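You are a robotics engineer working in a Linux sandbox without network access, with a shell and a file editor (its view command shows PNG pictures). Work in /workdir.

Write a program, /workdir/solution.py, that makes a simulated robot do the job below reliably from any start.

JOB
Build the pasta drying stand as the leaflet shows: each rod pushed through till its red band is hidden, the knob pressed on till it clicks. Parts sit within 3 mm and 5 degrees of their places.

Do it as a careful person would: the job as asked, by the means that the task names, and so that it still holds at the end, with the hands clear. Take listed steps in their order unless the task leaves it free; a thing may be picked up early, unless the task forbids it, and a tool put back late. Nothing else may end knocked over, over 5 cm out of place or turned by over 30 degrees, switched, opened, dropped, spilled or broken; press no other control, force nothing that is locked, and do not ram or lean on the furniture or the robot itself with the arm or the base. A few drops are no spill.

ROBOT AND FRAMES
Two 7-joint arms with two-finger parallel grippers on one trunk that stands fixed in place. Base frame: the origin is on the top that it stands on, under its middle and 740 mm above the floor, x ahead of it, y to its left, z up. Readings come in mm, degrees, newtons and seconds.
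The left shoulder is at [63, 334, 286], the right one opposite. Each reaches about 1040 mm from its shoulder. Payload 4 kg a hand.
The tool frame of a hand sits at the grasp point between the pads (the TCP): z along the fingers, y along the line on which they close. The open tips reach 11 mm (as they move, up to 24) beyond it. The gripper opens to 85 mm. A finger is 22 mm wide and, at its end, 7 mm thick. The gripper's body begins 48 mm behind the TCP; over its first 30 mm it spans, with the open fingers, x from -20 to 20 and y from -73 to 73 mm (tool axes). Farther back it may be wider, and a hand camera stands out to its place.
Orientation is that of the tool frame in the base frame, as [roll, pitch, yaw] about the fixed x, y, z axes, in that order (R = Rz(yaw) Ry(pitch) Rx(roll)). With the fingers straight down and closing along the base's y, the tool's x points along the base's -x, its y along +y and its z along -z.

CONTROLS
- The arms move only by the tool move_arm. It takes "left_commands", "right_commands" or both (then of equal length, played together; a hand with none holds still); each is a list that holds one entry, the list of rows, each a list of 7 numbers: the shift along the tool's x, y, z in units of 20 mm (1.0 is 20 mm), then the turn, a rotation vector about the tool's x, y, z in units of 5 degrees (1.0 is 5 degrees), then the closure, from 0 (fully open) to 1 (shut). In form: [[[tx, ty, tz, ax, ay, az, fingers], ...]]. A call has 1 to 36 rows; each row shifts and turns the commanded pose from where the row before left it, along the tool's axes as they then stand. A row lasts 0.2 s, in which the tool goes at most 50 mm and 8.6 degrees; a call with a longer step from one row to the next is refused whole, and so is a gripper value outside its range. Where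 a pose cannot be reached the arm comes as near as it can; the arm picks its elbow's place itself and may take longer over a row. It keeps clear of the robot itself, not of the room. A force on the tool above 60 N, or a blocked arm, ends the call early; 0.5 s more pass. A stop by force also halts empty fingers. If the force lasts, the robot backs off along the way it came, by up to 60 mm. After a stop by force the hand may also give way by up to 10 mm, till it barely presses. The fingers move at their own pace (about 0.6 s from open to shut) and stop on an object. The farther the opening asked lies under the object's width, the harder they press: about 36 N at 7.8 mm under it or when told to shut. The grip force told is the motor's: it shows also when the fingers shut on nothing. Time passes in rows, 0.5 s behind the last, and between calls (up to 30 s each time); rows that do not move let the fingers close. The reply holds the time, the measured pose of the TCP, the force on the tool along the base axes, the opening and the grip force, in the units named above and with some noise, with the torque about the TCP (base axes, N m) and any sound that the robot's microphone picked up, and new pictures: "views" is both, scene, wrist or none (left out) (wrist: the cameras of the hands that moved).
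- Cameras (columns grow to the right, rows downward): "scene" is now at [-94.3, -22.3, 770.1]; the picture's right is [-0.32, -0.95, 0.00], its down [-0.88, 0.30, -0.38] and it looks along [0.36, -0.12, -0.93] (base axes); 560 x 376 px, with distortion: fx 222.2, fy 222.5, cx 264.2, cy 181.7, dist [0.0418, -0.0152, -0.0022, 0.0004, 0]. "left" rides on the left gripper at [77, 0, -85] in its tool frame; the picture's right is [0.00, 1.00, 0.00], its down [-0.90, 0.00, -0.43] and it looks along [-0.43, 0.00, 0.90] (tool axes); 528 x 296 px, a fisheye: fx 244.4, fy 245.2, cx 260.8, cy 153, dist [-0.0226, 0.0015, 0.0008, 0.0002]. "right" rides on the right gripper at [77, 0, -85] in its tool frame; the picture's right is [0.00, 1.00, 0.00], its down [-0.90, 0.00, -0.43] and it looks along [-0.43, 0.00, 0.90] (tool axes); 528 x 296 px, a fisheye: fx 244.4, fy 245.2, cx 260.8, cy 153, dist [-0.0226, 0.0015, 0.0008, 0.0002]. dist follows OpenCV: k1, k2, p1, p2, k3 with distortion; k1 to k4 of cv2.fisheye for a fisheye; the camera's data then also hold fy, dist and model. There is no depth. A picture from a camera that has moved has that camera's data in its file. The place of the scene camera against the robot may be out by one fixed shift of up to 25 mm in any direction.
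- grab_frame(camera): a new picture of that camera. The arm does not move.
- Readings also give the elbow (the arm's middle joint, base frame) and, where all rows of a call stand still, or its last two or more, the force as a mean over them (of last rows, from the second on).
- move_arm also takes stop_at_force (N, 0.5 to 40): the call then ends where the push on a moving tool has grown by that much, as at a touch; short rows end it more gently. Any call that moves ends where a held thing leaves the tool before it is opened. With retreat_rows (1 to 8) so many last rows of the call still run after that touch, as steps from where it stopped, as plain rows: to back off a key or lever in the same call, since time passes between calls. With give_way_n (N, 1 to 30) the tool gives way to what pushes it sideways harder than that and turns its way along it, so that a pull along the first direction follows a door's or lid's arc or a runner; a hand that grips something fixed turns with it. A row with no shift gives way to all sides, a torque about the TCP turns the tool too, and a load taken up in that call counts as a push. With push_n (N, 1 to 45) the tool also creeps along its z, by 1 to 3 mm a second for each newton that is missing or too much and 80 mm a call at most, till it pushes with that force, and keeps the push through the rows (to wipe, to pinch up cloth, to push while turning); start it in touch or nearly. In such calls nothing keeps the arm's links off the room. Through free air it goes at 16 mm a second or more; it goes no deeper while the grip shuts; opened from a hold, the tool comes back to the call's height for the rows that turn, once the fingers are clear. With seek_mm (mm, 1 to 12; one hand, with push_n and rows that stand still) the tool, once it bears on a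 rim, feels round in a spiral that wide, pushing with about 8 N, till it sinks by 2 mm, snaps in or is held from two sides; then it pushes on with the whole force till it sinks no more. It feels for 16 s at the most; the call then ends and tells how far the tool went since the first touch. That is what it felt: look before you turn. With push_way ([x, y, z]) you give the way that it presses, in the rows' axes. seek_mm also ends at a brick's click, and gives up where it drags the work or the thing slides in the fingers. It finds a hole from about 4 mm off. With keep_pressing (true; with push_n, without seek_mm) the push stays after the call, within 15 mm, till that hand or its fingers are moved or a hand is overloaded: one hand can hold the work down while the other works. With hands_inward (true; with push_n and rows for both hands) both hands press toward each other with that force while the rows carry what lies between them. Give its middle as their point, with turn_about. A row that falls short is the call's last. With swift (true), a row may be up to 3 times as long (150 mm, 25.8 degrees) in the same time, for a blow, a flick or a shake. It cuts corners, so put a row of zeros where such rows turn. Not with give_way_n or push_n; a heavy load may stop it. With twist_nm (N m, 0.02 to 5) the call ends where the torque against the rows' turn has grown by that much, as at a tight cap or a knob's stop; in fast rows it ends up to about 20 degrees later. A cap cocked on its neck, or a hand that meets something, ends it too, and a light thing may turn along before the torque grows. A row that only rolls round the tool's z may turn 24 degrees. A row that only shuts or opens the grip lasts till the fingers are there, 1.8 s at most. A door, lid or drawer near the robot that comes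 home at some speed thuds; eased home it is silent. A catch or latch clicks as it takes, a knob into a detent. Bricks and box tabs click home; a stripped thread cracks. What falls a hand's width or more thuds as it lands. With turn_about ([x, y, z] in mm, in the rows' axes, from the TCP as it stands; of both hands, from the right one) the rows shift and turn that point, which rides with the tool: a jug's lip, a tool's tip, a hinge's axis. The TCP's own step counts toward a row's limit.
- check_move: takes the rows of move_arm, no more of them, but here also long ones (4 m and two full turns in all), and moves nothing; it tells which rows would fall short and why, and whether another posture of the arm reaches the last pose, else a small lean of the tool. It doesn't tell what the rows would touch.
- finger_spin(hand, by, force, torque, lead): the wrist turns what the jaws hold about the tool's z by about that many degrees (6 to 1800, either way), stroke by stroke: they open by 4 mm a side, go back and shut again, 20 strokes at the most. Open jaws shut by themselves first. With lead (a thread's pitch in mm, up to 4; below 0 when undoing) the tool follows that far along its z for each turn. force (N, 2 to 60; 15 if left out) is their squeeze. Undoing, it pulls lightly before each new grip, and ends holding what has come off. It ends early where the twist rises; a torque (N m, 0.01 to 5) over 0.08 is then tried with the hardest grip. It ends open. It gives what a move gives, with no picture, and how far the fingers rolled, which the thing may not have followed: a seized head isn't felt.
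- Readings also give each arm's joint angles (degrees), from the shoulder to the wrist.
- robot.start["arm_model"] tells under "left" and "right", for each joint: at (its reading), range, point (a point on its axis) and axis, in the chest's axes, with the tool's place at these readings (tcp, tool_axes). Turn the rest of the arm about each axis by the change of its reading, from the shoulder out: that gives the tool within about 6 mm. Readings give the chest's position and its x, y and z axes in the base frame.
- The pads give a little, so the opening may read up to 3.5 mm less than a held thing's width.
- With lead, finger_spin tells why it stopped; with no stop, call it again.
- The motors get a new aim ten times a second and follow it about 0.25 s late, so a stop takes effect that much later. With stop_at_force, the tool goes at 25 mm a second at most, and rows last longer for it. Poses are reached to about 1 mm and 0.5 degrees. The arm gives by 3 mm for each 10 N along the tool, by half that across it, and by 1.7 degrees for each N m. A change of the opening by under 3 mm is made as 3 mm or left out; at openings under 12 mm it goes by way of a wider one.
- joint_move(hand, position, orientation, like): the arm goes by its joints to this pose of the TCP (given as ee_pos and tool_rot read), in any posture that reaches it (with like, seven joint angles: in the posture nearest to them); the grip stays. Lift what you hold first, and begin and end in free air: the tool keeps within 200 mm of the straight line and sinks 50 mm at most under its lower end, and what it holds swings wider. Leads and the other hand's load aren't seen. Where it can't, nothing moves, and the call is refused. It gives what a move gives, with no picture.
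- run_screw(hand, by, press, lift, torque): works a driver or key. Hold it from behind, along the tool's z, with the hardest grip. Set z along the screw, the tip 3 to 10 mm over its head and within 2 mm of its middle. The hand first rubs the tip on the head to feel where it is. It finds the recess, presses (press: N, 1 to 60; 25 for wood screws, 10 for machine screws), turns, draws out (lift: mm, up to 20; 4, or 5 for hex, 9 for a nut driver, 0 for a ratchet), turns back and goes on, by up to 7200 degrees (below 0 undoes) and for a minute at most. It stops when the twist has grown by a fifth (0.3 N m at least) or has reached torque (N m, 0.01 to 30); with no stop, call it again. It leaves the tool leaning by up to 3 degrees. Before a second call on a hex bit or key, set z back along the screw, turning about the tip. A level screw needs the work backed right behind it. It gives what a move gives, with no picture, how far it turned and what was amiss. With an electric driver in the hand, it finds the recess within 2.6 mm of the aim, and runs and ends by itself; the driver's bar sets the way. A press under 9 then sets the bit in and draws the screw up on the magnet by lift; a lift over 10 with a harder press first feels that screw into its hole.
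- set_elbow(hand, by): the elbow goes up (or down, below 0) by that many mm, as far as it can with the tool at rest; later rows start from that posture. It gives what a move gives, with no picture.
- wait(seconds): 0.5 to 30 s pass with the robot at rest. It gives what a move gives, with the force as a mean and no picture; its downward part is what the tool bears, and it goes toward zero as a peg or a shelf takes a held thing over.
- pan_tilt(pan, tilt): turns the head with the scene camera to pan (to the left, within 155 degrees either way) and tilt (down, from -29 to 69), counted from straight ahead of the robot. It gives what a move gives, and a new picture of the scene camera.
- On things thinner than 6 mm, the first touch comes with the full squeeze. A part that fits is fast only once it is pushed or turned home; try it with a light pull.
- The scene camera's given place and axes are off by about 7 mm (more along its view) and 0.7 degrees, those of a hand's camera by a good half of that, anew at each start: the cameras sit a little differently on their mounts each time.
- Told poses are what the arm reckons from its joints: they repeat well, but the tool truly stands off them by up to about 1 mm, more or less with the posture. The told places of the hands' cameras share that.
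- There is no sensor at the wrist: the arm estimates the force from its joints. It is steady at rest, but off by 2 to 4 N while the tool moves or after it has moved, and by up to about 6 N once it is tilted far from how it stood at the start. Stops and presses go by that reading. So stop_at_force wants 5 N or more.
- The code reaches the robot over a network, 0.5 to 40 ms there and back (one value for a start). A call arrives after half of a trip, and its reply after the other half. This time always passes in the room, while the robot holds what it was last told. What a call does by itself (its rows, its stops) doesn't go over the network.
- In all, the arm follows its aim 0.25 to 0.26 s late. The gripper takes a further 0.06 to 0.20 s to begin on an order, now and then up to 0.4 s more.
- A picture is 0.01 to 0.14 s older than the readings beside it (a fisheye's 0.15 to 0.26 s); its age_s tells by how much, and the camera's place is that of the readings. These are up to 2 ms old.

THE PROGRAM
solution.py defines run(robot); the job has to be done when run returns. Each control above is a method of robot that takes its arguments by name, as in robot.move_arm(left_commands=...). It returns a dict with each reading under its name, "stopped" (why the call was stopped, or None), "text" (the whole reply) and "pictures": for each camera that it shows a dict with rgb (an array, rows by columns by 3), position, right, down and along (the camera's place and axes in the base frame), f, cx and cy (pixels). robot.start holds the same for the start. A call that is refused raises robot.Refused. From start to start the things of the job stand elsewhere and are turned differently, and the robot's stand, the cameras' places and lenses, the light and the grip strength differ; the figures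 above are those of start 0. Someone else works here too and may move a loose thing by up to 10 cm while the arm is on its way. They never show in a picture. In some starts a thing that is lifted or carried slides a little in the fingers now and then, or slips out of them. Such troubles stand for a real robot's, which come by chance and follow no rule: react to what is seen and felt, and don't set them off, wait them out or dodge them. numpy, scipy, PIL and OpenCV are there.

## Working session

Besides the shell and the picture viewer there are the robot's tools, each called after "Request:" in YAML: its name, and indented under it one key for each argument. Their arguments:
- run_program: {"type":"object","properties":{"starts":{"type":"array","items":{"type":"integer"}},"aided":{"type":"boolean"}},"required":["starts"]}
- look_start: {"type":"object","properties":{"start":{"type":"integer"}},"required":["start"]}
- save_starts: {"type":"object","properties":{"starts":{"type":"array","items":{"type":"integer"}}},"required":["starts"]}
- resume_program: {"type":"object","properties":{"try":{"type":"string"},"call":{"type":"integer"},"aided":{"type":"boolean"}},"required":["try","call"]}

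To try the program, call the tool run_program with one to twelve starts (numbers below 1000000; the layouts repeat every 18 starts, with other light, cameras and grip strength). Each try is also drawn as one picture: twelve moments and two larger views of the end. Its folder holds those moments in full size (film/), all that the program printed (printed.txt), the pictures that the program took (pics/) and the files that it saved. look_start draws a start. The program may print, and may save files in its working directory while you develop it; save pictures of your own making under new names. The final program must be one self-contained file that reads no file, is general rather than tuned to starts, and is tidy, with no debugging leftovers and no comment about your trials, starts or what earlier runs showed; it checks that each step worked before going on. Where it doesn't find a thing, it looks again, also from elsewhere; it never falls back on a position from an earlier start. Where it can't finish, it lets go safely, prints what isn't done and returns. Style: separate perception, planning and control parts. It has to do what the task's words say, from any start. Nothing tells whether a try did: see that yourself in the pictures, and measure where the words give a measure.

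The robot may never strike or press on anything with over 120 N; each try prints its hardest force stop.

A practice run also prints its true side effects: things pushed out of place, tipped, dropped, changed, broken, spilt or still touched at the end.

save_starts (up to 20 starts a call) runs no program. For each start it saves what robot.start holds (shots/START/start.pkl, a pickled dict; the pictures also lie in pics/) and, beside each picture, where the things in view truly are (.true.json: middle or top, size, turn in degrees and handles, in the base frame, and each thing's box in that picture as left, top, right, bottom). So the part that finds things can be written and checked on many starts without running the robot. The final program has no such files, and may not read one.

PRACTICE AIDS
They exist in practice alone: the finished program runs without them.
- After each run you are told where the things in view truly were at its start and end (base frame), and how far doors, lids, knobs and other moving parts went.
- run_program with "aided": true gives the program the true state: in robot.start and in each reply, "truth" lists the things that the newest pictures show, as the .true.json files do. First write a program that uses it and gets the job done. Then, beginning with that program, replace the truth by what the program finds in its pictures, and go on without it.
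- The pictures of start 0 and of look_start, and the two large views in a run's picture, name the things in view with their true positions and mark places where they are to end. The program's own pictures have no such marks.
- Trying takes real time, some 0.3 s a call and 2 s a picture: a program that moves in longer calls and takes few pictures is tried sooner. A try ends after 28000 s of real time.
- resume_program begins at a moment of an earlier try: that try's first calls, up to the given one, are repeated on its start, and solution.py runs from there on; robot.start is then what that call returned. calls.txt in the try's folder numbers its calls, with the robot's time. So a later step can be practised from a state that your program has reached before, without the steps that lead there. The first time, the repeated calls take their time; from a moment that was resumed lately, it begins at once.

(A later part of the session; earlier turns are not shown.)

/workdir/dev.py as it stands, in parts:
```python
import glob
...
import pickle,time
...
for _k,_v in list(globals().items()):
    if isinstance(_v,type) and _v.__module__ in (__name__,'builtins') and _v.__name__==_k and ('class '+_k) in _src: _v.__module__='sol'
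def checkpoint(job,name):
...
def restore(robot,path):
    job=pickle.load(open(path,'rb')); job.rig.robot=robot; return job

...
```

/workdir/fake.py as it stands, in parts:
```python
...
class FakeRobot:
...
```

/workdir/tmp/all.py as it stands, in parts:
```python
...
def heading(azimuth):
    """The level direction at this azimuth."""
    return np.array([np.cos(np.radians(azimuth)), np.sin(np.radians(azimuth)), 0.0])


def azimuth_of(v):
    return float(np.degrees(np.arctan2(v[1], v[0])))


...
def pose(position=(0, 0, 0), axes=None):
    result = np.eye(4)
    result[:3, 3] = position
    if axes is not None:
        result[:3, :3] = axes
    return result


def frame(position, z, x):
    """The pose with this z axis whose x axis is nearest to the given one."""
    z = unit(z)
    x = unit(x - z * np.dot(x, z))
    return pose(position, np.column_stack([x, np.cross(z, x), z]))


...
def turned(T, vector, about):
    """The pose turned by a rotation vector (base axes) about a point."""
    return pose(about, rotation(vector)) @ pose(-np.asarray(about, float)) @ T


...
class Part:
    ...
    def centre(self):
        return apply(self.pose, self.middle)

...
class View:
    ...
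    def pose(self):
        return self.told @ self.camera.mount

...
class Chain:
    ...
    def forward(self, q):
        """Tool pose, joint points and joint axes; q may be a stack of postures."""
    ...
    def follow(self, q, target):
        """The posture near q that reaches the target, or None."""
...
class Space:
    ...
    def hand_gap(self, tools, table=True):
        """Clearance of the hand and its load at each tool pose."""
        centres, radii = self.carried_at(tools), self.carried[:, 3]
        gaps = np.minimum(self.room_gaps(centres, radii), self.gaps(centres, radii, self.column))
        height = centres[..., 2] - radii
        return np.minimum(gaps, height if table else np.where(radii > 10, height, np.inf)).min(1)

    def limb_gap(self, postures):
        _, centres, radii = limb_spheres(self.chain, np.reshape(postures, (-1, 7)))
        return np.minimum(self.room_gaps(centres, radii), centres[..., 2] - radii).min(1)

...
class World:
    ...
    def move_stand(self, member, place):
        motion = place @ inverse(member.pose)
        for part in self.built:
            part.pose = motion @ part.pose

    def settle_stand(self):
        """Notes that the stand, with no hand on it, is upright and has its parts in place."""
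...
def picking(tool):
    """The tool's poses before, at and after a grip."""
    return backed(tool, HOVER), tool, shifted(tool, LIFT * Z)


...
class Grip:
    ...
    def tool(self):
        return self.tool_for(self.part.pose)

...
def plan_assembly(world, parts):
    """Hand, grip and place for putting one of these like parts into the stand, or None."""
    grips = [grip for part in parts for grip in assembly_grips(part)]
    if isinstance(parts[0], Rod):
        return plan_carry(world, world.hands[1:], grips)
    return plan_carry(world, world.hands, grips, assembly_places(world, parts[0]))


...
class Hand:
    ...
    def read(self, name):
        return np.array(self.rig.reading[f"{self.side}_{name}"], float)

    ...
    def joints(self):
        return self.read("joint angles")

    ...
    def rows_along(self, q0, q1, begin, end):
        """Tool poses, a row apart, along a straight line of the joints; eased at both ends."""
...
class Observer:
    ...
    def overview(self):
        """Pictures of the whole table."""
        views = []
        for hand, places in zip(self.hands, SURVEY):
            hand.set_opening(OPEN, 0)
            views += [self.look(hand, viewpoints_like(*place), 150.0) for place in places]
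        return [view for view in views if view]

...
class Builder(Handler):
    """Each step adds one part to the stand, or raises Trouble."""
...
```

```bash
cd /workdir && python3 - <<'E'
s=open('dev.py').read()
s=s.replace("""exec(compile(''.join(open(f).read() for f in sorted(glob.glob('/workdir/src/*.py'))),'/workdir/tmp/all.py','exec'))
open('/workdir/tmp/all.py','w').write(''.join(open(f).read() for f in sorted(glob.glob('/workdir/src/*.py'))))""","""_src=''.join(open(f).read() for f in sorted(glob.glob('/workdir/src/*.py')))
exec(compile(_src,'/workdir/tmp/all.py','exec'))
open('/workdir/tmp/all.py','w').write(_src)""")
s=s.replace("_k in open('/workdir/tmp/all.py').read() and ('class '+_k) in open('/workdir/tmp/all.py').read()","('class '+_k) in _src")
open('dev.py','w').write(s)
E
grep -n -B3 -A3 "TROUBLE" runs/022_start6/printed.txt | cut -c1-170 | grep -v "^--" | head -90; grep -n "HEARD\|stop" runs/022_start6/printed.txt runs/022_start3/printed.txt | cut -c1-200
```

```text
120- post [0.09 0.95 0.76] [-0.31 -0.04  1.  ] 34/54 38/56
121- hold [ 1.38  0.09 -3.22  0.17 -2.69 -0.47] 6/23 7/7 11.2
122-At part 9 of 13: the rod has slipped.
123:== TROUBLE 1 at 440.7
124-feet [-2.31  0.74 -0.    0.    0.01  1.77] 426/482
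125-found [('rod', 242, -696, 7, 0.96), ('rod', 244, -245, 8, 0.95), ('rod', 226, -410, 21, 0.95), ('rod', 226, -432, 19, 0.92), ('knob', 294, 292, 17, 0.96)]
126-take rod right [ 226. -410.   21.] 0.0 23 481.8
139-pivot 3.75 25.22
140- rod [-0.2  -0.07  2.71  0.05 -1.51  0.31] 34/106 6/7 2/10 | 46/67 38/56
141-At part 9 of 13: the rod does not go into its hole.
142:== TROUBLE 2 at 513.0
143-feet [-0.39  0.61 -0.    0.01  0.01  2.12] 402/484
144-found [('rod', 242, -695, 8, 0.96), ('rod', 244, -245, 8, 0.96), ('rod', 225, -410, 21, 0.93), ('rod', 227, -432, 20, 0.87), ('knob', 294, 292, 17, 0.96)]
145-take rod right [ 242. -695.    8.] 2.95 36 554.8
146-check rod [-1.12 -0.71 -0.4 ] 70/71 7/7 10/10
147-  stop right stopped in row 5 (right hand): the held thing left the tool; the commanded pose is now the measured one 0.61 0.24 [0.3 0.7 0.8] 0.0 566.7
148-At part 9 of 13: the rod did not come along.
149:== TROUBLE 3 at 566.7
150-LOST rod [ 367.9 -705.6   91. ]
151-feet [ 0.07 -0.   -0.    0.    0.    0.01] 400/479
152-found [('rod', 245, -697, 8, 0.96), ('rod', 244, -245, 8, 0.94), ('rod', 225, -410, 20, 0.92), ('rod', 226, -432, 19, 0.88), ('knob', 294, 292, 17, 0.97)]
158- post [0.76 0.8  0.63] [-0.45  0.05  0.01] 37/55 39/56
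159- hold [-0.19 -0.36  0.08  0.05 -0.59  0.12] 7/26 7/7 11.9
160-At part 9 of 13: the rod has slipped.
161:== TROUBLE 4 at 629.8
162-feet [-1.34  0.56 -0.01  0.    0.01  1.99] 401/483
163-found [('rod', 243, -248, 7, 0.97), ('rod', 246, -698, 8, 0.96), ('rod', 225, -410, 21, 0.92), ('rod', 226, -432, 19, 0.87), ('knob', 294, 292, 17, 0.97)]
164-take rod right [ 246. -698.    8.] 3.41 36 673.6
184- post [-0.35  0.77  0.55] [-0.35  0.1   1.22] 40/53 34/42
185- hold [ 0.9  -0.52 -2.56  0.24 -0.54 -0.55] 5/24 7/7 11.2
186-At part 10 of 13: the rod has slipped.
187:== TROUBLE 5 at 756.1
188-feet [-2.32  0.67 -0.01  0.   -0.01  1.64] 449/491
189-found [('rod', 244, -248, 7, 0.96), ('rod', 226, -411, 21, 0.93), ('rod', 227, -432, 19, 0.88), ('knob', 293, 292, 17, 0.97)]
190-take rod right [ 226. -411.   21.] 0.0 23 798.8
195- post [-0.03  0.56  0.49] [-0.27  0.13  0.57] 36/53 32/42
196- hold [ 0.51  0.13 -2.01 -0.13 -0.78  0.29] 4/23 7/7 11.2
197-At part 10 of 13: the rod has slipped.
198:== TROUBLE 6 at 829.4
199-  swing left [ 30.  19.  -8.  83.  -2. 102. 142.] None
200-  swing left [ 24.  18.   0.  88. -16. 102. 148.] None
201-feet [-1.39  0.58  0.    0.   -0.01  1.52] 450/492
203-take rod right [ 244. -248.    8.] 3.63 36 875.9
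204-  stop right stopped in row 16 (right hand): the force on the tool passed its limit at 74 N (the readings are from after the stop); the commanded pose is now the meas
205-At part 10 of 13: the right arm was stopped on its way (stopped in row 16 (right hand): the force on the tool passed its limit at 74 N (the readings are from after th
206:== TROUBLE 7 at 882.0
207-feet [ 0.39  7.92 -0.    0.   -0.01 -1.31] 456/486
208-found [('rod', 244, -248, 7, 0.96), ('rod', 226, -410, 20, 0.93), ('rod', 227, -432, 19, 0.89), ('knob', 294, 291, 17, 0.96)]
209-take rod right [ 227. -432.   19.] 0.0 23 908.9
229- post [-0.92  1.22  0.46] [-0.23 -0.11  1.49] 37/51 28/28
230- hold [-0.08 -0.08 -1.01 -0.04 -0.78  0.21] 6/24 7/7 11.2
231-At part 11 of 13: the rod has slipped.
232:== TROUBLE 8 at 987.0
233-feet [-4.02 -0.67 -0.01  0.01 -0.01  1.24] 476/493
234-found [('rod', 225, -410, 20, 0.97), ('rod', 244, -248, 7, 0.96), ('knob', 293, 292, 17, 0.96)]
235-take rod right [ 244. -248.    7.] 4.08 36 1030.4
236-  stop right stopped in row 15 (right hand): the force on the tool passed its limit at 66 N (the readings are from after the stop); the commanded pose is now the meas
237-At part 11 of 13: the right arm was stopped on its way (stopped in row 15 (right hand): the force on the tool passed its limit at 66 N (the readings are from after th
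238:== TROUBLE 9 at 1036.7
239-feet [-4.04 11.54 -0.01  0.01  0.01 -1.13] 479/494
240-found [('rod', 226, -410, 20, 0.97), ('rod', 243, -248, 7, 0.96), ('knob', 294, 292, 17, 0.97)]
241-take rod right [ 226. -410.   20.] 0.0 36 1064.1
257-check rod [-1.81 -1.15 -0.5 ] 69/71 7/7 10/10
258-  opening 0.0
259-At part 12 of 13: the fingers missed the rod.
260:== TROUBLE 10 at 1129.8
261-feet [-1.02 -0.    0.   -0.01 -0.01  0.86] 456/481
262-found [('rod', 298, -287, 7, 0.96), ('knob', 294, 291, 17, 0.97)]
263-take rod right [ 298. -287.    7.] 3.59 36 1155.7
runs/022_start6/printed.txt:147:  stop right stopped in row 5 (right hand): the held thing left the tool; the commanded pose is now the measured one 0.61 0.24 [0.3 0.7 0.8] 0.0 566.7
runs/022_start6/printed.txt:204:  stop right stopped in row 16 (right hand): the force on the tool passed its limit at 74 N (the readings are from after the stop); the commanded pose is now the measur
runs/022_start6/printed.txt:205:At part 10 of 13: the right arm was stopped on its way (stopped in row 16 (right hand): the force on the tool passed its limit at 74 N (the readings are from after the 
runs/022_start6/printed.txt:236:  stop right stopped in row 15 (right hand): the force on the tool passed its limit at 66 N (the readings are from after the stop); the commanded pose is now the measur
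runs/022_start6/printed.txt:237:At part 11 of 13: the right arm was stopped on its way (stopped in row 15 (right hand): the force on the tool passed its limit at 66 N (the readings are from after the 
runs/022_start6/printed.txt:297:  HEARD heard: snap 1273.8
runs/022_start3/printed.txt:92:  stop right stopped in row 6 (right hand): the force on the tool changed by as much as was asked; the commanded pose now lies on the row's line, as far along as the too
runs/022_start3/printed.txt:189:  HEARD heard: snap 699.1
```

View /workdir/runs/022_start6/film.png

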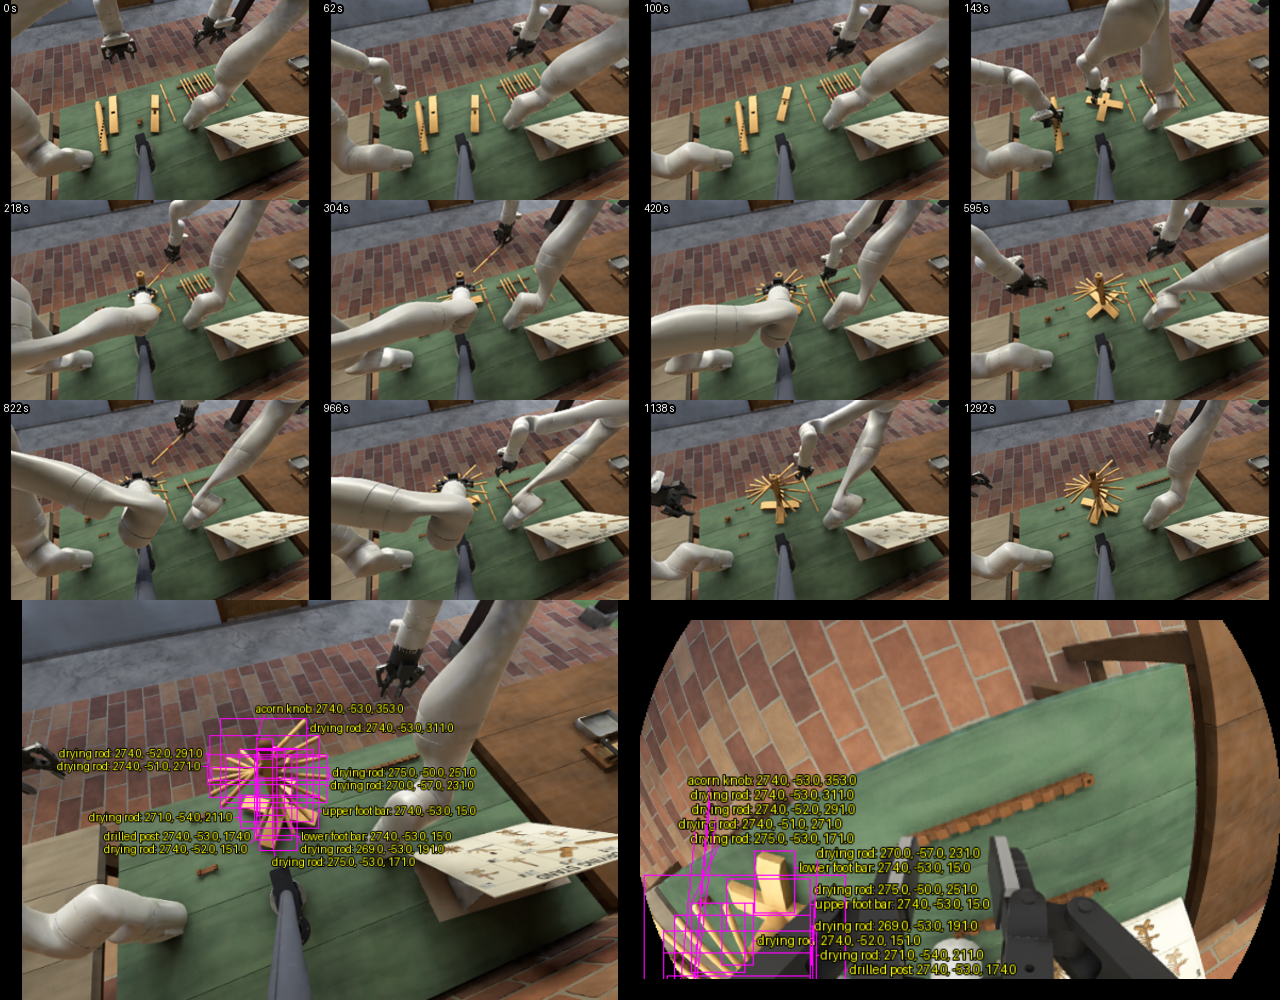

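```bash
cd /workdir && ls runs/022_start6 runs/022_start6/film | head -40; sed -n 203,204p runs/022_start6/printed.txt | cut -c150-420; sed -n 236p runs/022_start6/printed.txt | cut -c150-420;  grep -n " 8[78][0-9]\.\| 103[0-9]\." runs/022_start6/calls.txt | cut -c1-250; sed -n 88,96p runs/022_start3/printed.txt | cut -c1-420
```

```text
runs/022_start6:
calls.txt
film
film.png
pics
printed.txt
solution.py
step13.pkl
step3.pkl
trouble1.pkl
trouble2.pkl
trouble3.pkl

runs/022_start6/film:
00_0s.png
01_62s.png
02_100s.png
03_143s.png
04_218s.png
05_304s.png
06_420s.png
07_595s.png
08_822s.png
09_966s.png
10_1138s.png
11_1292s.png

e is now the measured one 36.53 4.88 [-0.5 -0.4  0.2] 85.0 882.0
e is now the measured one 64.89 4.88 [ 0.7 -1.6  6.4] 85.3 1036.7
517:517 872.0 s move_arm
518:518 872.0 s grab_frame
519:519 875.9 s move_arm
520:520 875.9 s grab_frame
521:521 882.0 s move_arm
522:522 887.8 s move_arm
523:523 887.8 s grab_frame
605:605 1030.4 s move_arm
606:606 1030.4 s grab_frame
607:607 1036.7 s move_arm
 band 0.0 0.0
== step 7 done at 357.9 cpu 44
take rod right [ 325. -569.   18.] 0.0 23 357.9
check rod [ 0.47 -0.07  0.23] 61/62 7/7 10/10
  stop right stopped in row 6 (right hand): the force on the tool changed by as much as was asked; the commanded pose now lies on the row's line, as far along as the tool got 3.72 0.25 [ 0.2 -0.2 -2.2] 23.2 365.3
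At part 8 of 13: the fingers met something at the rod.
== TROUBLE 1 at 366.6
feet [-1.09  1.67 -0.01 -0.01 -0.01  2.47] 437/461
found [('rod', 325, -627, 17, 0.95), ('rod', 325, -657, 18, 0.94), ('rod', 326, -591, 21, 0.82), ('rod', 325, -549, 22, 0.8), ('rod', 325, -569, 18, 0.68), ('knob', 363, -292, 17, 0.98)]
```

```bash
cd /workdir && ls runs/022_start6/pics | tail -n +1 | wc -l; ls runs/022_start6/pics | sed -n '330,345p'; cat mont.py ov.py; python3 - <<'E'
exec(open('dev.py').read())
job=restore(None,'runs/022_start6/trouble3.pkl')
print(job.world.site,[ (p.name,p.centre.round()) for p in job.world.loose], len(job.world.built))
print(job.rig.reading['text'])
E
```

```text
486
562_left.png
564_left.json
564_left.png
567_right.json
567_right.png
569_right.json
569_right.png
571_right.json
571_right.png
574_left.json
574_left.png
576_left.json
576_left.png
578_left.json
578_left.png
580_right.json
import sys,cv2,numpy as np
out,cols,scale=sys.argv[1],int(sys.argv[2]),float(sys.argv[3])
ims=[]
for f in sys.argv[4:]:
    im=cv2.imread(f); im=cv2.resize(im,None,fx=scale,fy=scale,interpolation=cv2.INTER_CUBIC)
    cv2.putText(im,f.split('/')[-1][:-4],(3,14),0,0.5,(0,255,255),1); ims.append(im)
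h=max(i.shape[0] for i in ims); w=max(i.shape[1] for i in ims)
ims=[np.pad(i,((0,h-i.shape[0]),(0,w-i.shape[1]),(0,0))) for i in ims]
while len(ims)%cols: ims.append(np.zeros_like(ims[0]))
cv2.imwrite(out,np.vstack([np.hstack(ims[i:i+cols]) for i in range(0,len(ims),cols)]))
exec(open('/workdir/dev.py').read())
def overlay(fit,out,scale=3,crop=None,cols=2):
    ims=[]
    for vi,v in enumerate(fit.views):
        im=cv2.resize(np.uint8(v.rgb[...,::-1]*(0.55+0.45*v.clear[...,None])),None,fx=scale,fy=scale,interpolation=cv2.INTER_CUBIC)
        for m in fit.matches:
            if m.view is not v or not len(m.points): continue
            p=copy.copy(m.part)
            L=fit.base_in_camera(v,m.part)@m.part.pose
            px=v.pixels(apply(L,m.points)); miss=((px-m.edges)*m.normals).sum(1)+fit.change[fit.slots[v]][6]
            for q,f,e in zip(px,m.found,miss):
                c=(0,255,0) if f and abs(e)<0.5 else (0,255,255) if f and abs(e)<0.9 else (0,0,255) if f else (255,0,255)
                cv2.circle(im,tuple(np.int32(((q+0.5)*scale-0.5)*16)),20,c,-1,cv2.LINE_AA,4)
        if crop is not None:
            c=crop[vi] if isinstance(crop,list) else crop
            im=im[c[1]*scale:c[3]*scale,c[0]*scale:c[2]*scale]
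        ims.append(im)
    h=max(i.shape[0] for i in ims); w=max(i.shape[1] for i in ims)
    ims=[np.pad(i,((0,h-i.shape[0]),(0,w-i.shape[1]),(0,0))) for i in ims]
    cols=min(cols,len(ims))
    while len(ims)%cols: ims.append(np.zeros_like(ims[0]))
    cv2.imwrite(out,np.vstack([np.hstack(ims[i:i+cols]) for i in range(0,len(ims),cols)]))
def d6(T): return np.r_[T[:3,3],rotation_vector(T[:3,:3])].round(2)
def refresh(views):
    for v in views: v.table,v.wood,v.warm,v.brown,v.red=v.materials()
    return views
[282. -90.   0.] [('rod', array([-128.,    0.,   18.])), ('rod', array([ 244., -245.,    8.])), ('rod', array([ 225., -410.,   21.])), ('rod', array([ 227., -432.,   20.])), ('knob', array([294., 292.,  17.]))] 8
time: 566.7
left_ee_pos: [332.3, 224.9, 267.3]
left_tool_rot: [176.7, -5.7, 0.3]
left_ft_force: [-1.7, 0.6, 1.5]
left_mean force: [-1.63, 0.54, 1.43]
left_torque: [-0.18, -0.28, 0.1]
left_gripper_width: 85.0
left_gripper_force: 0.1
left_joint angles: [9.8, -3.7, -9.1, 118.2, -2.1, 59.1, -18.1]
left_elbow: [33.0, 340.0, 705.9]
right_ee_pos: [368.1, -705.7, 90.9]
right_tool_rot: [179.8, -0.2, -4.4]
right_ft_force: [0.3, 0.7, 0.8]
right_mean force: [0.04, 0.87, 0.99]
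right_torque: [-0.19, -0.05, -0.03]
right_gripper_width: 0.0
right_gripper_force: 26.7
right_joint angles: [-26.5, 42.2, 39.1, 97.2, -32.5, 52.2, 74.4]
right_elbow: [311.9, -464.0, 594.9]
right joints allow a turn about the tool's z of: [280.0, -180.0]
chest position: [0.1, 0.1, 285.7]
chest axes: [[1.0, 0.0, 0.0], [0.0, 1.0, 0.0], [0.0, 0.0, 1.0]]
head pan, tilt: [-19.1, 61.6]
stopped in row 5 (right hand): the held thing left the tool; the commanded pose is now the measured one
```

```bash
cd /workdir && ls runs/022_start6/pics | grep png | awk -F_ '$1>=514 && $1<=527'; cat > t8.py <<'E'
exec(open('dev.py').read())
import json
job=restore(None,'runs/022_start6/trouble3.pkl')
for n in (518,520,523,604,606,609):
    for s in ('left','right'):
        try: j=json.load(open(f'runs/022_start6/pics/{n}_{s}.json')); print(n,s,{k:j[k] for k in j if k in('position','along','right')})
        except Exception as e: pass
E
python3 t8.py; python3 mont.py tmp/m.png 2 1.2 $(ls runs/022_start6/pics/*.png | awk -F/ '{split($4,a,"_"); if (a[1]>=516 && a[1]<=526) print}')
```

```text
517_left.png
520_left.png
522_left.png
524_right.png
526_right.png
520 left {'position': [299.5, 290.6, 380.2], 'right': [-0.9945, 0.0028, 0.1054], 'along': [-0.1053, 0.0267, -0.9941]}
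604 left {'position': [162.5, -42.1, 316.9], 'right': [0.2218, 0.9751, 0.0017], 'along': [0.9432, -0.2141, -0.2542]}
606 left {'position': [162.5, -42.1, 316.9], 'right': [0.2218, 0.9751, 0.0017], 'along': [0.9432, -0.2141, -0.2542]}
```

View /workdir/tmp/m.png

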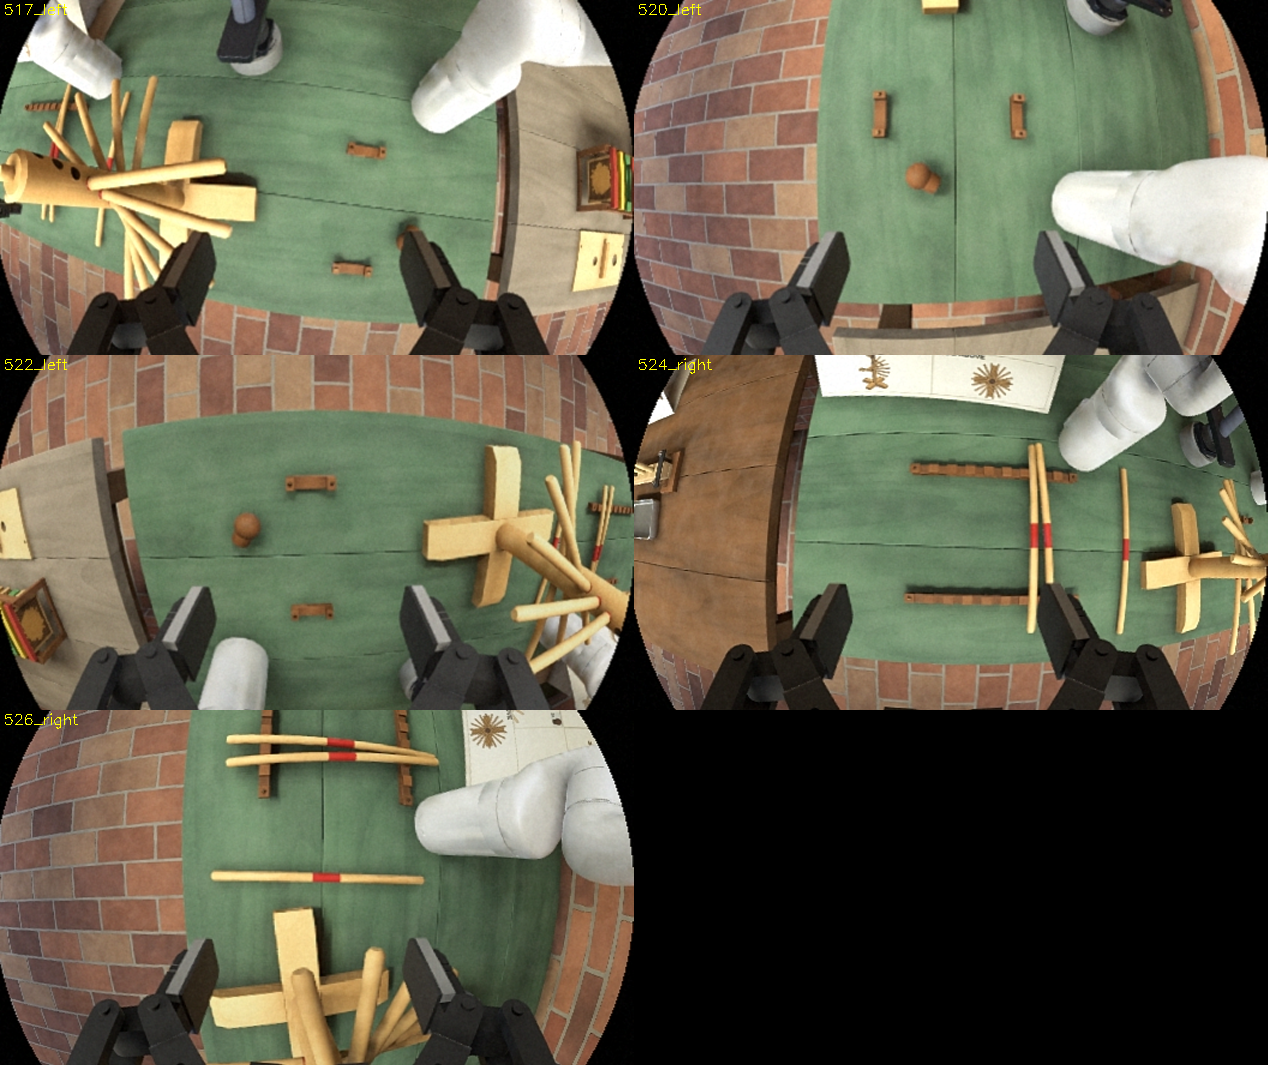

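```bash
cd /workdir && ls runs/022_start6/pics | grep png | awk -F_ '$1>=526 && $1<=545' | tr '\n' ' '; cat runs/022_start6/pics/526_right.json | tr -d ' \n' | cut -c1-700; echo; sed -n 197,208p runs/022_start6/printed.txt | cut -c1-140; cat > t8.py <<'E'
exec(open('fake.py').read().split("if __name__")[0])
VERB=True
old=restore(None,'runs/022_start6/trouble3.pkl')
R=FakeRobot(6); job=Builder(R); w=job.world; ow=old.world
w.ground=ow.ground; w.site=ow.site; w.built=ow.built; w.loose=[p for p in ow.loose]
r=w.loose[0]; r.carrier=None; w.add(r); w.settle_stand()
post=w.the(Post); print(post.pose.round(2)); 
w.move_stand(post,turned(post.pose,-40*Z,post.centre)); print(azimuth_of(post.pose[:3,0]))
job.overview()
h=job.right; print(h.pose.round(2),h.joints.round())
rod=w.loose[0]; print(rod.centre)
hand,grip,_=plan_assembly(w,[rod]); print(grip.cost,grip.tool.round(2),grip.posture.round())
space,route=job.route(h,picking(grip.tool)); print(np.array(route).round())
for a,b in itertools.pairwise(route):
    for T in h.rows_along(a,b,h.chain.forward(a)[0],h.chain.forward(b)[0]):
        a=h.chain.follow(a,T); print(T[:3,3].round(),T[:3,2].round(2),round(azimuth_of(T[:3,0])),a.round(),space.hand_gap(T).round(),space.limb_gap(a).round())
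E
python3 t8.py
```

```text
526_right.png 528_right.png 530_right.png 536_right.png 540_left.png 545_left.png {"position":[331.2,-279.6,378.9],"right":[-0.9838,-0.0026,0.1794],"down":[0.0211,0.9913,0.1297],"along":[-0.1781,0.1314,-0.9752],"f":244.4,"cx":260.8,"cy":153.0,"fy":245.2,"dist":[-0.0226,0.0015,0.0008,0.0002],"model":"fisheye","age_s":0.192}

At part 10 of 13: the rod has slipped.
== TROUBLE 6 at 829.4
  swing left [ 30.  19.  -8.  83.  -2. 102. 142.] None
  swing left [ 24.  18.   0.  88. -16. 102. 148.] None
feet [-1.39  0.58  0.    0.   -0.01  1.52] 450/492
found [('rod', 244, -248, 8, 0.97), ('rod', 226, -410, 21, 0.95), ('rod', 227, -432, 19, 0.89), ('knob', 294, 291, 17, 0.97)]
take rod right [ 244. -248.    8.] 3.63 36 875.9
  stop right stopped in row 16 (right hand): the force on the tool passed its limit at 74 N (the readings are from after the stop); the comm
At part 10 of 13: the right arm was stopped on its way (stopped in row 16 (right hand): the force on the tool passed its limit at 74 N (the 
== TROUBLE 7 at 882.0
feet [ 0.39  7.92 -0.    0.   -0.01 -1.31] 456/486
found [('rod', 244, -248, 7, 0.96), ('rod', 226, -410, 20, 0.93), ('rod', 227, -432, 19, 0.89), ('knob', 294, 291, 17, 0.96)]
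[[  0.91  -0.42   0.   278.1 ]
 [  0.42   0.91   0.   -79.84]
 [ -0.     0.     1.    30.  ]
 [  0.     0.     0.     1.  ]]
-15.160350246644786
[[   1.     -0.      0.07  329.45]
 [  -0.     -1.     -0.   -430.  ]
 [   0.07    0.     -1.    269.57]
 [   0.      0.      0.      1.  ]] [-12.  -3.   9. 117.  -1.  62.  22.]
[ 243.79 -244.94    7.84]
3.083303611429979 [[   1.     -0.04   -0.    371.7 ]
 [  -0.04   -1.     -0.   -249.89]
 [   0.     -0.     -1.     25.36]
 [   0.      0.      0.      1.  ]] [ 14.  20.   0. 125.   0.  35. -16.]
[[-12.  -3.   9. 117.  -1.  62.  22.]
 [ 14.  20.   0. 125.   0.  35. -16.]]
[ 340. -418.  257.] [ 0.07 -0.   -1.  ] 0 [-11.  -1.   8. 118.  -1.  60.  19.] [144.] [80.]
[ 358. -391.  231.] [ 0.05 -0.   -1.  ] -1 [ -8.   3.   4. 119.  -1.  55.  12.] [125.] [83.]
[ 370. -362.  205.] [ 0.04 -0.01 -1.  ] -1 [ -4.   7.   2. 121.  -0.  51.   5.] [109.] [86.]
[ 377. -330.  179.] [ 0.03 -0.01 -1.  ] -1 [ -0.  10.  -1. 122.   1.  46.  -2.] [100.] [90.]
[ 379. -298.  153.] [ 0.02 -0.   -1.  ] -2 [  4.  14.  -2. 123.   1.  42.  -9.] [88.] [94.]
[ 376. -266.  128.] [ 0.01 -0.   -1.  ] -2 [  9.  18.  -3. 125.   2.  37. -15.] [70.] [98.]
[ 372. -250.  115.] [ 0. -0. -1.] -2 [ 11.  20.  -3. 125.   2.  35. -19.] [59.] [100.]
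```

```bash
cd /workdir && for n in 522_left 524_right 526_right 528_right 530_right 536_right; do echo -n "$n "; cat runs/022_start6/pics/$n.json | tr -d ' \n' | cut -c1-135; echo; done; sed -n 505,535p runs/022_start6/calls.txt | tr '\n' ';'; head -3 runs/022_start6/calls.txt; python3 mont.py tmp/m.png 2 1.2 runs/022_start6/pics/{528_right,530_right,536_right,540_left}.png
```

```text
522_left {"position":[399.6,229.6,360.0],"right":[-0.005,-0.9985,0.0537],"down":[-0.9403,0.0229,0.3395],"along":[-0.3403,-0.0488,-0.9391],"f":24

524_right {"position":[270.4,-570.0,448.7],"right":[-0.0338,0.9994,0.0054],"down":[0.9957,0.0342,-0.086],"along":[-0.0862,0.0024,-0.9963],"f":244

526_right {"position":[331.2,-279.6,378.9],"right":[-0.9838,-0.0026,0.1794],"down":[0.0211,0.9913,0.1297],"along":[-0.1781,0.1314,-0.9752],"f":24

528_right {"position":[401.0,-430.3,359.2],"right":[-0.0006,-1.0,-0.0017],"down":[-0.9321,-0.0001,0.3625],"along":[-0.3625,0.0018,-0.932],"f":244

530_right {"position":[430.6,-393.8,202.9],"right":[0.0764,-0.997,0.0014],"down":[-0.9009,-0.0684,0.4287],"along":[-0.4274,-0.0341,-0.9034],"f":2

536_right {"position":[430.5,-395.7,177.4],"right":[0.0762,-0.9971,-0.0],"down":[-0.8985,-0.0687,0.4336],"along":[-0.4323,-0.033,-0.9011],"f":244

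505 845.2 s move_arm;506 847.7 s move_arm;507 852.4 s joint_move;508 853.8 s joint_move;509 854.7 s move_arm;510 854.7 s grab_frame;511 858.1 s move_arm;512 858.1 s grab_frame;513 861.9 s move_arm;514 861.9 s grab_frame;515 868.2 s move_arm;516 868.2 s grab_frame;517 872.0 s move_arm;518 872.0 s grab_frame;519 875.9 s move_arm;520 875.9 s grab_frame;521 882.0 s move_arm;522 887.8 s move_arm;523 887.8 s grab_frame;524 891.3 s move_arm;525 891.3 s grab_frame;526 895.1 s move_arm;527 895.1 s grab_frame;528 901.2 s move_arm;529 901.2 s grab_frame;530 905.0 s move_arm;531 905.0 s grab_frame;532 908.9 s move_arm;533 908.9 s grab_frame;534 913.2 s move_arm;535 913.3 s grab_frame;1 2.5 s move_arm
2 2.5 s grab_frame
3 6.1 s move_arm
```

View /workdir/tmp/m.png

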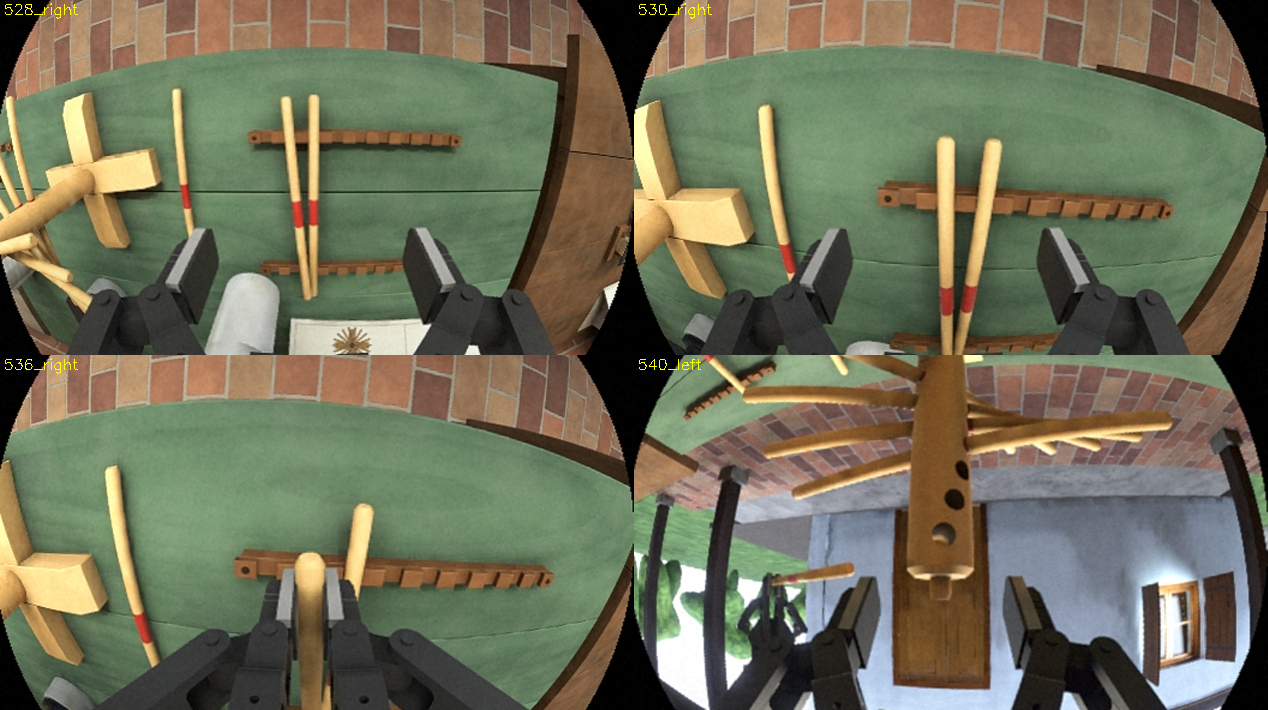

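```bash
cd /workdir && grep -n "take rod\|check rod" runs/022_start3/printed.txt | cut -c1-90; python3 - <<'E'
import json,glob,numpy as np
for f in sorted(glob.glob('/workdir/runs/022_start3/pics/*_right.json')):
    j=json.load(open(f)); p=j['position']
    if p[1]<-400 and p[2]<230: print(f[-14:-5],p,end='; ')
print()
for f in sorted(glob.glob('/workdir/runs/022_start6/pics/5[01]*_right.json')):
    j=json.load(open(f)); p=j['position'];print(f[-14:-5],p,j['along'],j['right'])
E
```

```text
29:take rod right [ 325. -425.   17.] 0.0 23 161.9
30:check rod [ 0.21 -0.13  0.44] 61/62 7/7 10/10
45:take rod right [ 325. -483.   18.] 0.0 23 220.7
46:check rod [-0.06 -0.23 -0.08] 62/62 7/7 10/10
60:take rod right [ 325. -454.   17.] 0.0 36 266.6
61:check rod [ 0.27 -3.09  1.51] 60/60 7/7 10/10
75:take rod right [ 324. -512.   15.] 0.0 23 312.7
76:check rod [1.23 6.97 2.47] 59/59 4/7 10/10
90:take rod right [ 325. -569.   18.] 0.0 23 357.9
91:check rod [ 0.47 -0.07  0.23] 61/62 7/7 10/10
97:take rod right [ 325. -549.   22.] 0.0 23 394.8
98:check rod [-0.69 -0.11  0.02] 58/58 7/7 10/10
112:take rod right [ 325. -569.   18.] 0.0 29 447.9
113:check rod [0.11 0.1  0.22] 62/64 7/7 10/10
127:take rod right [ 325. -657.   18.] 0.0 29 493.7
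128:check rod [-0.22 -0.02  0.25] 61/62 7/7 10/10
142:take rod right [ 325. -627.   17.] 0.0 36 539.4
143:check rod [ 3.82 -7.55  0.41] 59/59 4/7 7/10
157:take rod right [ 326. -591.   21.] 0.0 36 589.2
158:check rod [ 0.98 -1.18  0.51] 60/60 7/7 10/10
092_right [530.5, -424.9, 202.3]; 098_right [530.5, -425.1, 178.3]; 134_right [530.4, -483.3, 202.6]; 140_right [530.4, -483.4, 179.5]; 172_right [530.2, -454.5, 202.6]; 178_right [531.9, -449.6, 176.4]; 210_right [528.9, -513.1, 200.9]; 216_right [531.5, -520.3, 175.6]; 247_right [530.1, -569.7, 202.6]; 267_right [530.3, -532.6, 202.1]; 273_right [529.2, -532.2, 177.9]; 304_right [529.9, -570.5, 204.0]; 310_right [529.6, -570.1, 180.4]; 341_right [530.9, -657.8, 204.3]; 347_right [530.5, -657.8, 179.4]; 378_right [120.6, -627.7, 201.3]; 384_right [124.8, -651.9, 177.7]; 414_right [530.0, -607.6, 202.3]; 420_right [531.7, -607.3, 178.9]; 
507_right [511.5, -426.5, 412.9] [-0.2335, 0.3531, -0.906] [-0.8359, -0.5489, 0.0014]
```

```bash
cd /workdir && python3 mont.py tmp/m.png 3 0.85 runs/022_start3/pics/{134,140,172,210,216,247,267,304,310}_right.png; ls runs/022_start6/pics | grep png | awk -F_ '$1>=495 && $1<=517' | tr '\n' ' '
```

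```text
497_right.png 500_left.png 505_left.png 507_right.png 517_left.png 
```

View /workdir/tmp/m.png

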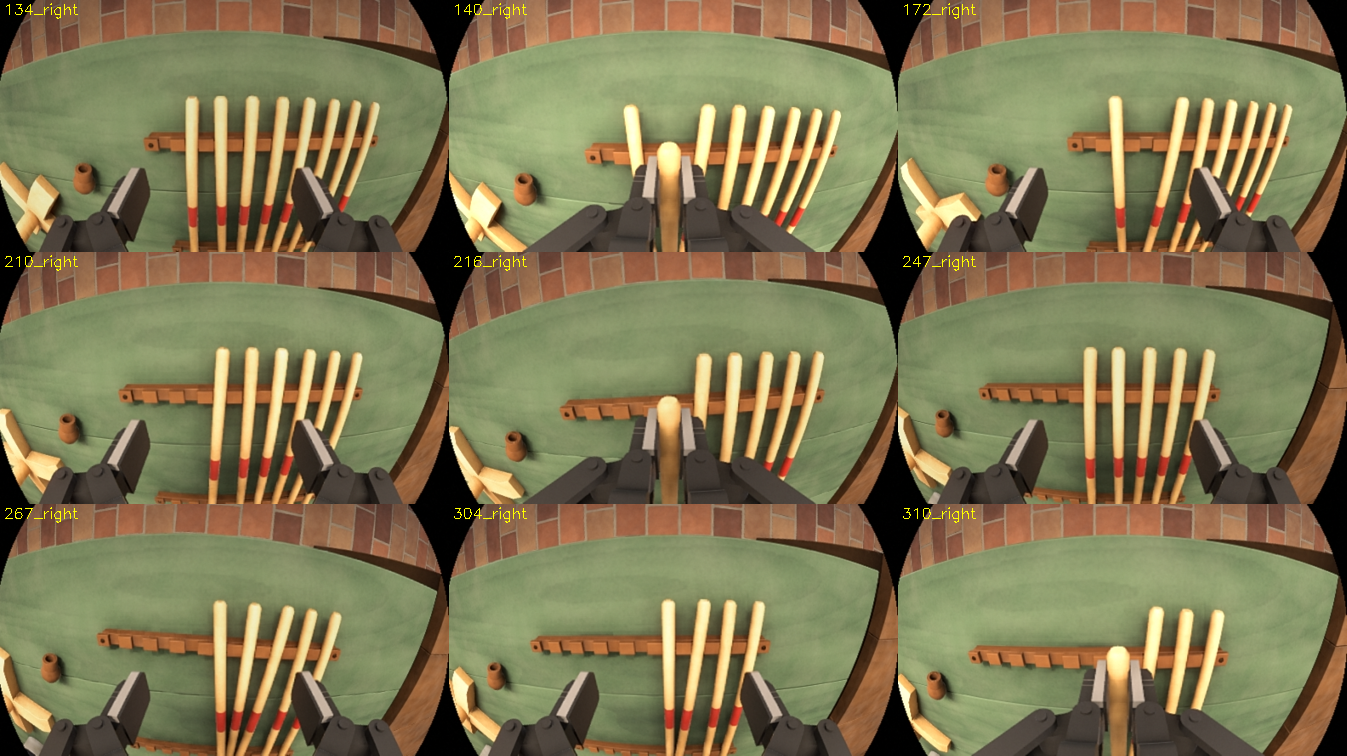

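```bash
cd /workdir && python3 - <<'E'
import json,glob,numpy as np
for f in sorted(glob.glob('/workdir/runs/022_start6/pics/*.json')):
    n=int(f.split('/')[-1].split('_')[0])
    if 556<n<600 or 655<n<690:
        j=json.load(open(f)); print(f.split('/')[-1][:-5],j['position'],np.round(j['along'],2),np.round(j['right'],2))
E
wc -l runs/022_start6/calls.txt; ls runs/022_start6/pics | tail -1
```

```text
560_left [268.7, 130.5, 450.2] [-0.1   0.   -0.99] [-0.14  0.99  0.02]
562_left [299.4, 290.8, 380.5] [-0.1   0.03 -0.99] [-0.99 -0.    0.1 ]
564_left [399.7, 230.7, 361.1] [-0.34 -0.05 -0.94] [-0.   -1.    0.06]
567_right [270.7, -570.5, 448.8] [-0.09  0.   -1.  ] [-0.03  1.    0.01]
569_right [330.2, -280.4, 379.9] [-0.18  0.13 -0.98] [-0.98 -0.    0.18]
571_right [401.3, -430.9, 359.2] [-0.36  0.   -0.93] [-0.01 -1.   -0.  ]
574_left [268.6, 131.7, 450.9] [-0.1   0.   -0.99] [-0.14  0.99  0.02]
576_left [299.3, 290.8, 380.7] [-0.1   0.03 -0.99] [-1.   0.   0.1]
578_left [399.4, 230.9, 359.9] [-0.34 -0.05 -0.94] [-0.   -1.    0.06]
580_right [263.2, -568.0, 449.8] [-0.07 -0.01 -1.  ] [-0.03  1.   -0.01]
582_right [326.4, -279.0, 378.7] [-0.16  0.12 -0.98] [-0.99  0.01  0.16]
584_right [398.1, -429.7, 360.0] [-0.36 -0.   -0.93] [-0. -1.  0.]
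586_right [431.7, -432.9, 205.6] [-0.43  0.   -0.9 ] [-0. -1.  0.]
593_right [431.4, -433.5, 182.7] [-0.42  0.   -0.91] [-0. -1. -0.]
596_left [118.7, -35.7, 351.9] [ 0.95 -0.2  -0.25] [0.21 0.98 0.  ]
656_right [270.4, -570.0, 448.4] [-0.08  0.   -1.  ] [-0.04  1.    0.01]
658_right [421.7, -279.7, 378.6] [-0.39  0.12 -0.91] [-0.92 -0.    0.39]
660_right [400.6, -429.4, 359.0] [-0.36 -0.   -0.93] [-0. -1.  0.]
663_left [269.3, 131.3, 449.8] [-0.11  0.   -0.99] [-0.14  0.99  0.02]
665_left [299.6, 290.8, 379.6] [-0.1   0.03 -0.99] [-0.99  0.    0.1 ]
667_left [399.4, 230.6, 360.2] [-0.34 -0.05 -0.94] [-0.01 -1.    0.05]
669_right [266.8, -567.7, 451.1] [-0.08 -0.01 -1.  ] [-0.04  1.   -0.01]
671_right [418.5, -279.0, 379.2] [-0.37  0.11 -0.92] [-0.93  0.01  0.38]
673_right [399.0, -429.4, 360.8] [-0.36 -0.   -0.93] [-0. -1.  0.]
675_right [430.4, -395.6, 201.6] [-0.43 -0.03 -0.9 ] [ 0.07 -1.    0.01]
681_right [429.0, -397.2, 177.4] [-0.42 -0.03 -0.91] [ 0.07 -1.    0.  ]
686_left [116.9, -23.1, 362.7] [ 0.95 -0.18 -0.25] [ 0.19  0.98 -0.  ]
749 runs/022_start6/calls.txt
805_right.png
```

```bash
cd /workdir && cat > t8.py <<'E'
exec(open('fake.py').read().split("if __name__")[0])
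VERB=True
old=restore(None,'runs/022_start6/trouble3.pkl')
R=FakeRobot(6); job=Builder(R); w=job.world; ow=old.world
w.ground=ow.ground; w.site=ow.site; w.built=ow.built; w.loose=[p for p in ow.loose]
r=w.loose[0]; r.carrier=None; w.add(r); w.settle_stand()
post=w.the(Post)
w.move_stand(post,frame((276,-75,30),Z,heading(4)))
job.overview()
h=job.right; print(h.pose.round(2),h.joints.round())
rod=w.loose[0]; rod.pose[1,3]=-248; print(rod.centre)
hand,grip,_=plan_assembly(w,[rod]); print(grip.cost,grip.tool.round(2),grip.posture.round())
space,route=job.route(h,picking(grip.tool)); print(np.array(route).round())
for a,b in itertools.pairwise(route):
    for T in h.rows_along(a,b,h.chain.forward(a)[0],h.chain.forward(b)[0]):
        a=h.chain.follow(a,T); print(T[:3,3].round(),T[:3,2].round(2),round(azimuth_of(T[:3,0])),a.round(),space.hand_gap(T).round(),space.limb_gap(a).round())
E
python3 t8.py;  python3 mont.py tmp/m.png 2 1.0 runs/022_start6/pics/{569_right,571_right,574_left,582_right}.png
```

```text
[[   1.     -0.      0.07  329.45]
 [  -0.     -1.     -0.   -430.  ]
 [   0.07    0.     -1.    269.57]
 [   0.      0.      0.      1.  ]] [ -2.  -4.  19. 117.  -0.  62.  21.]
[ 243.79 -248.      7.84]
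3.083303611429979 [[   1.     -0.04   -0.    371.7 ]
 [  -0.04   -1.     -0.   -252.96]
 [   0.     -0.     -1.     25.36]
 [   0.      0.      0.      1.  ]] [ 14.  20.   0. 125.   0.  35. -16.]
[[ -2.  -4.  19. 117.  -0.  62.  21.]
 [ 14.  20.   0. 125.   0.  35. -16.]]
[ 340. -418.  257.] [ 0.07 -0.01 -1.  ] 0 [ -1.  -2.  17. 118.  -0.  60.  18.] [137.] [80.]
[ 358. -392.  231.] [ 0.05 -0.02 -1.  ] -1 [  2.   2.  14. 119.  -0.  55.  12.] [110.] [84.]
[ 370. -363.  205.] [ 0.04 -0.02 -1.  ] -1 [  5.   6.  11. 121.  -0.  50.   6.] [85.] [88.]
[ 377. -332.  179.] [ 0.03 -0.02 -1.  ] -1 [  9.  10.   9. 122.  -1.  46.  -0.] [68.] [92.]
[ 379. -301.  153.] [ 0.02 -0.02 -1.  ] -2 [ 12.  14.   7. 124.  -1.  42.  -6.] [56.] [96.]
[ 375. -269.  128.] [ 0.01 -0.01 -1.  ] -2 [ 16.  18.   6. 125.  -2.  37. -11.] [36.] [100.]
[ 372. -253.  115.] [ 0. -0. -1.] -2 [ 18.  19.   5. 126.  -3.  35. -13.] [23.] [102.]
```

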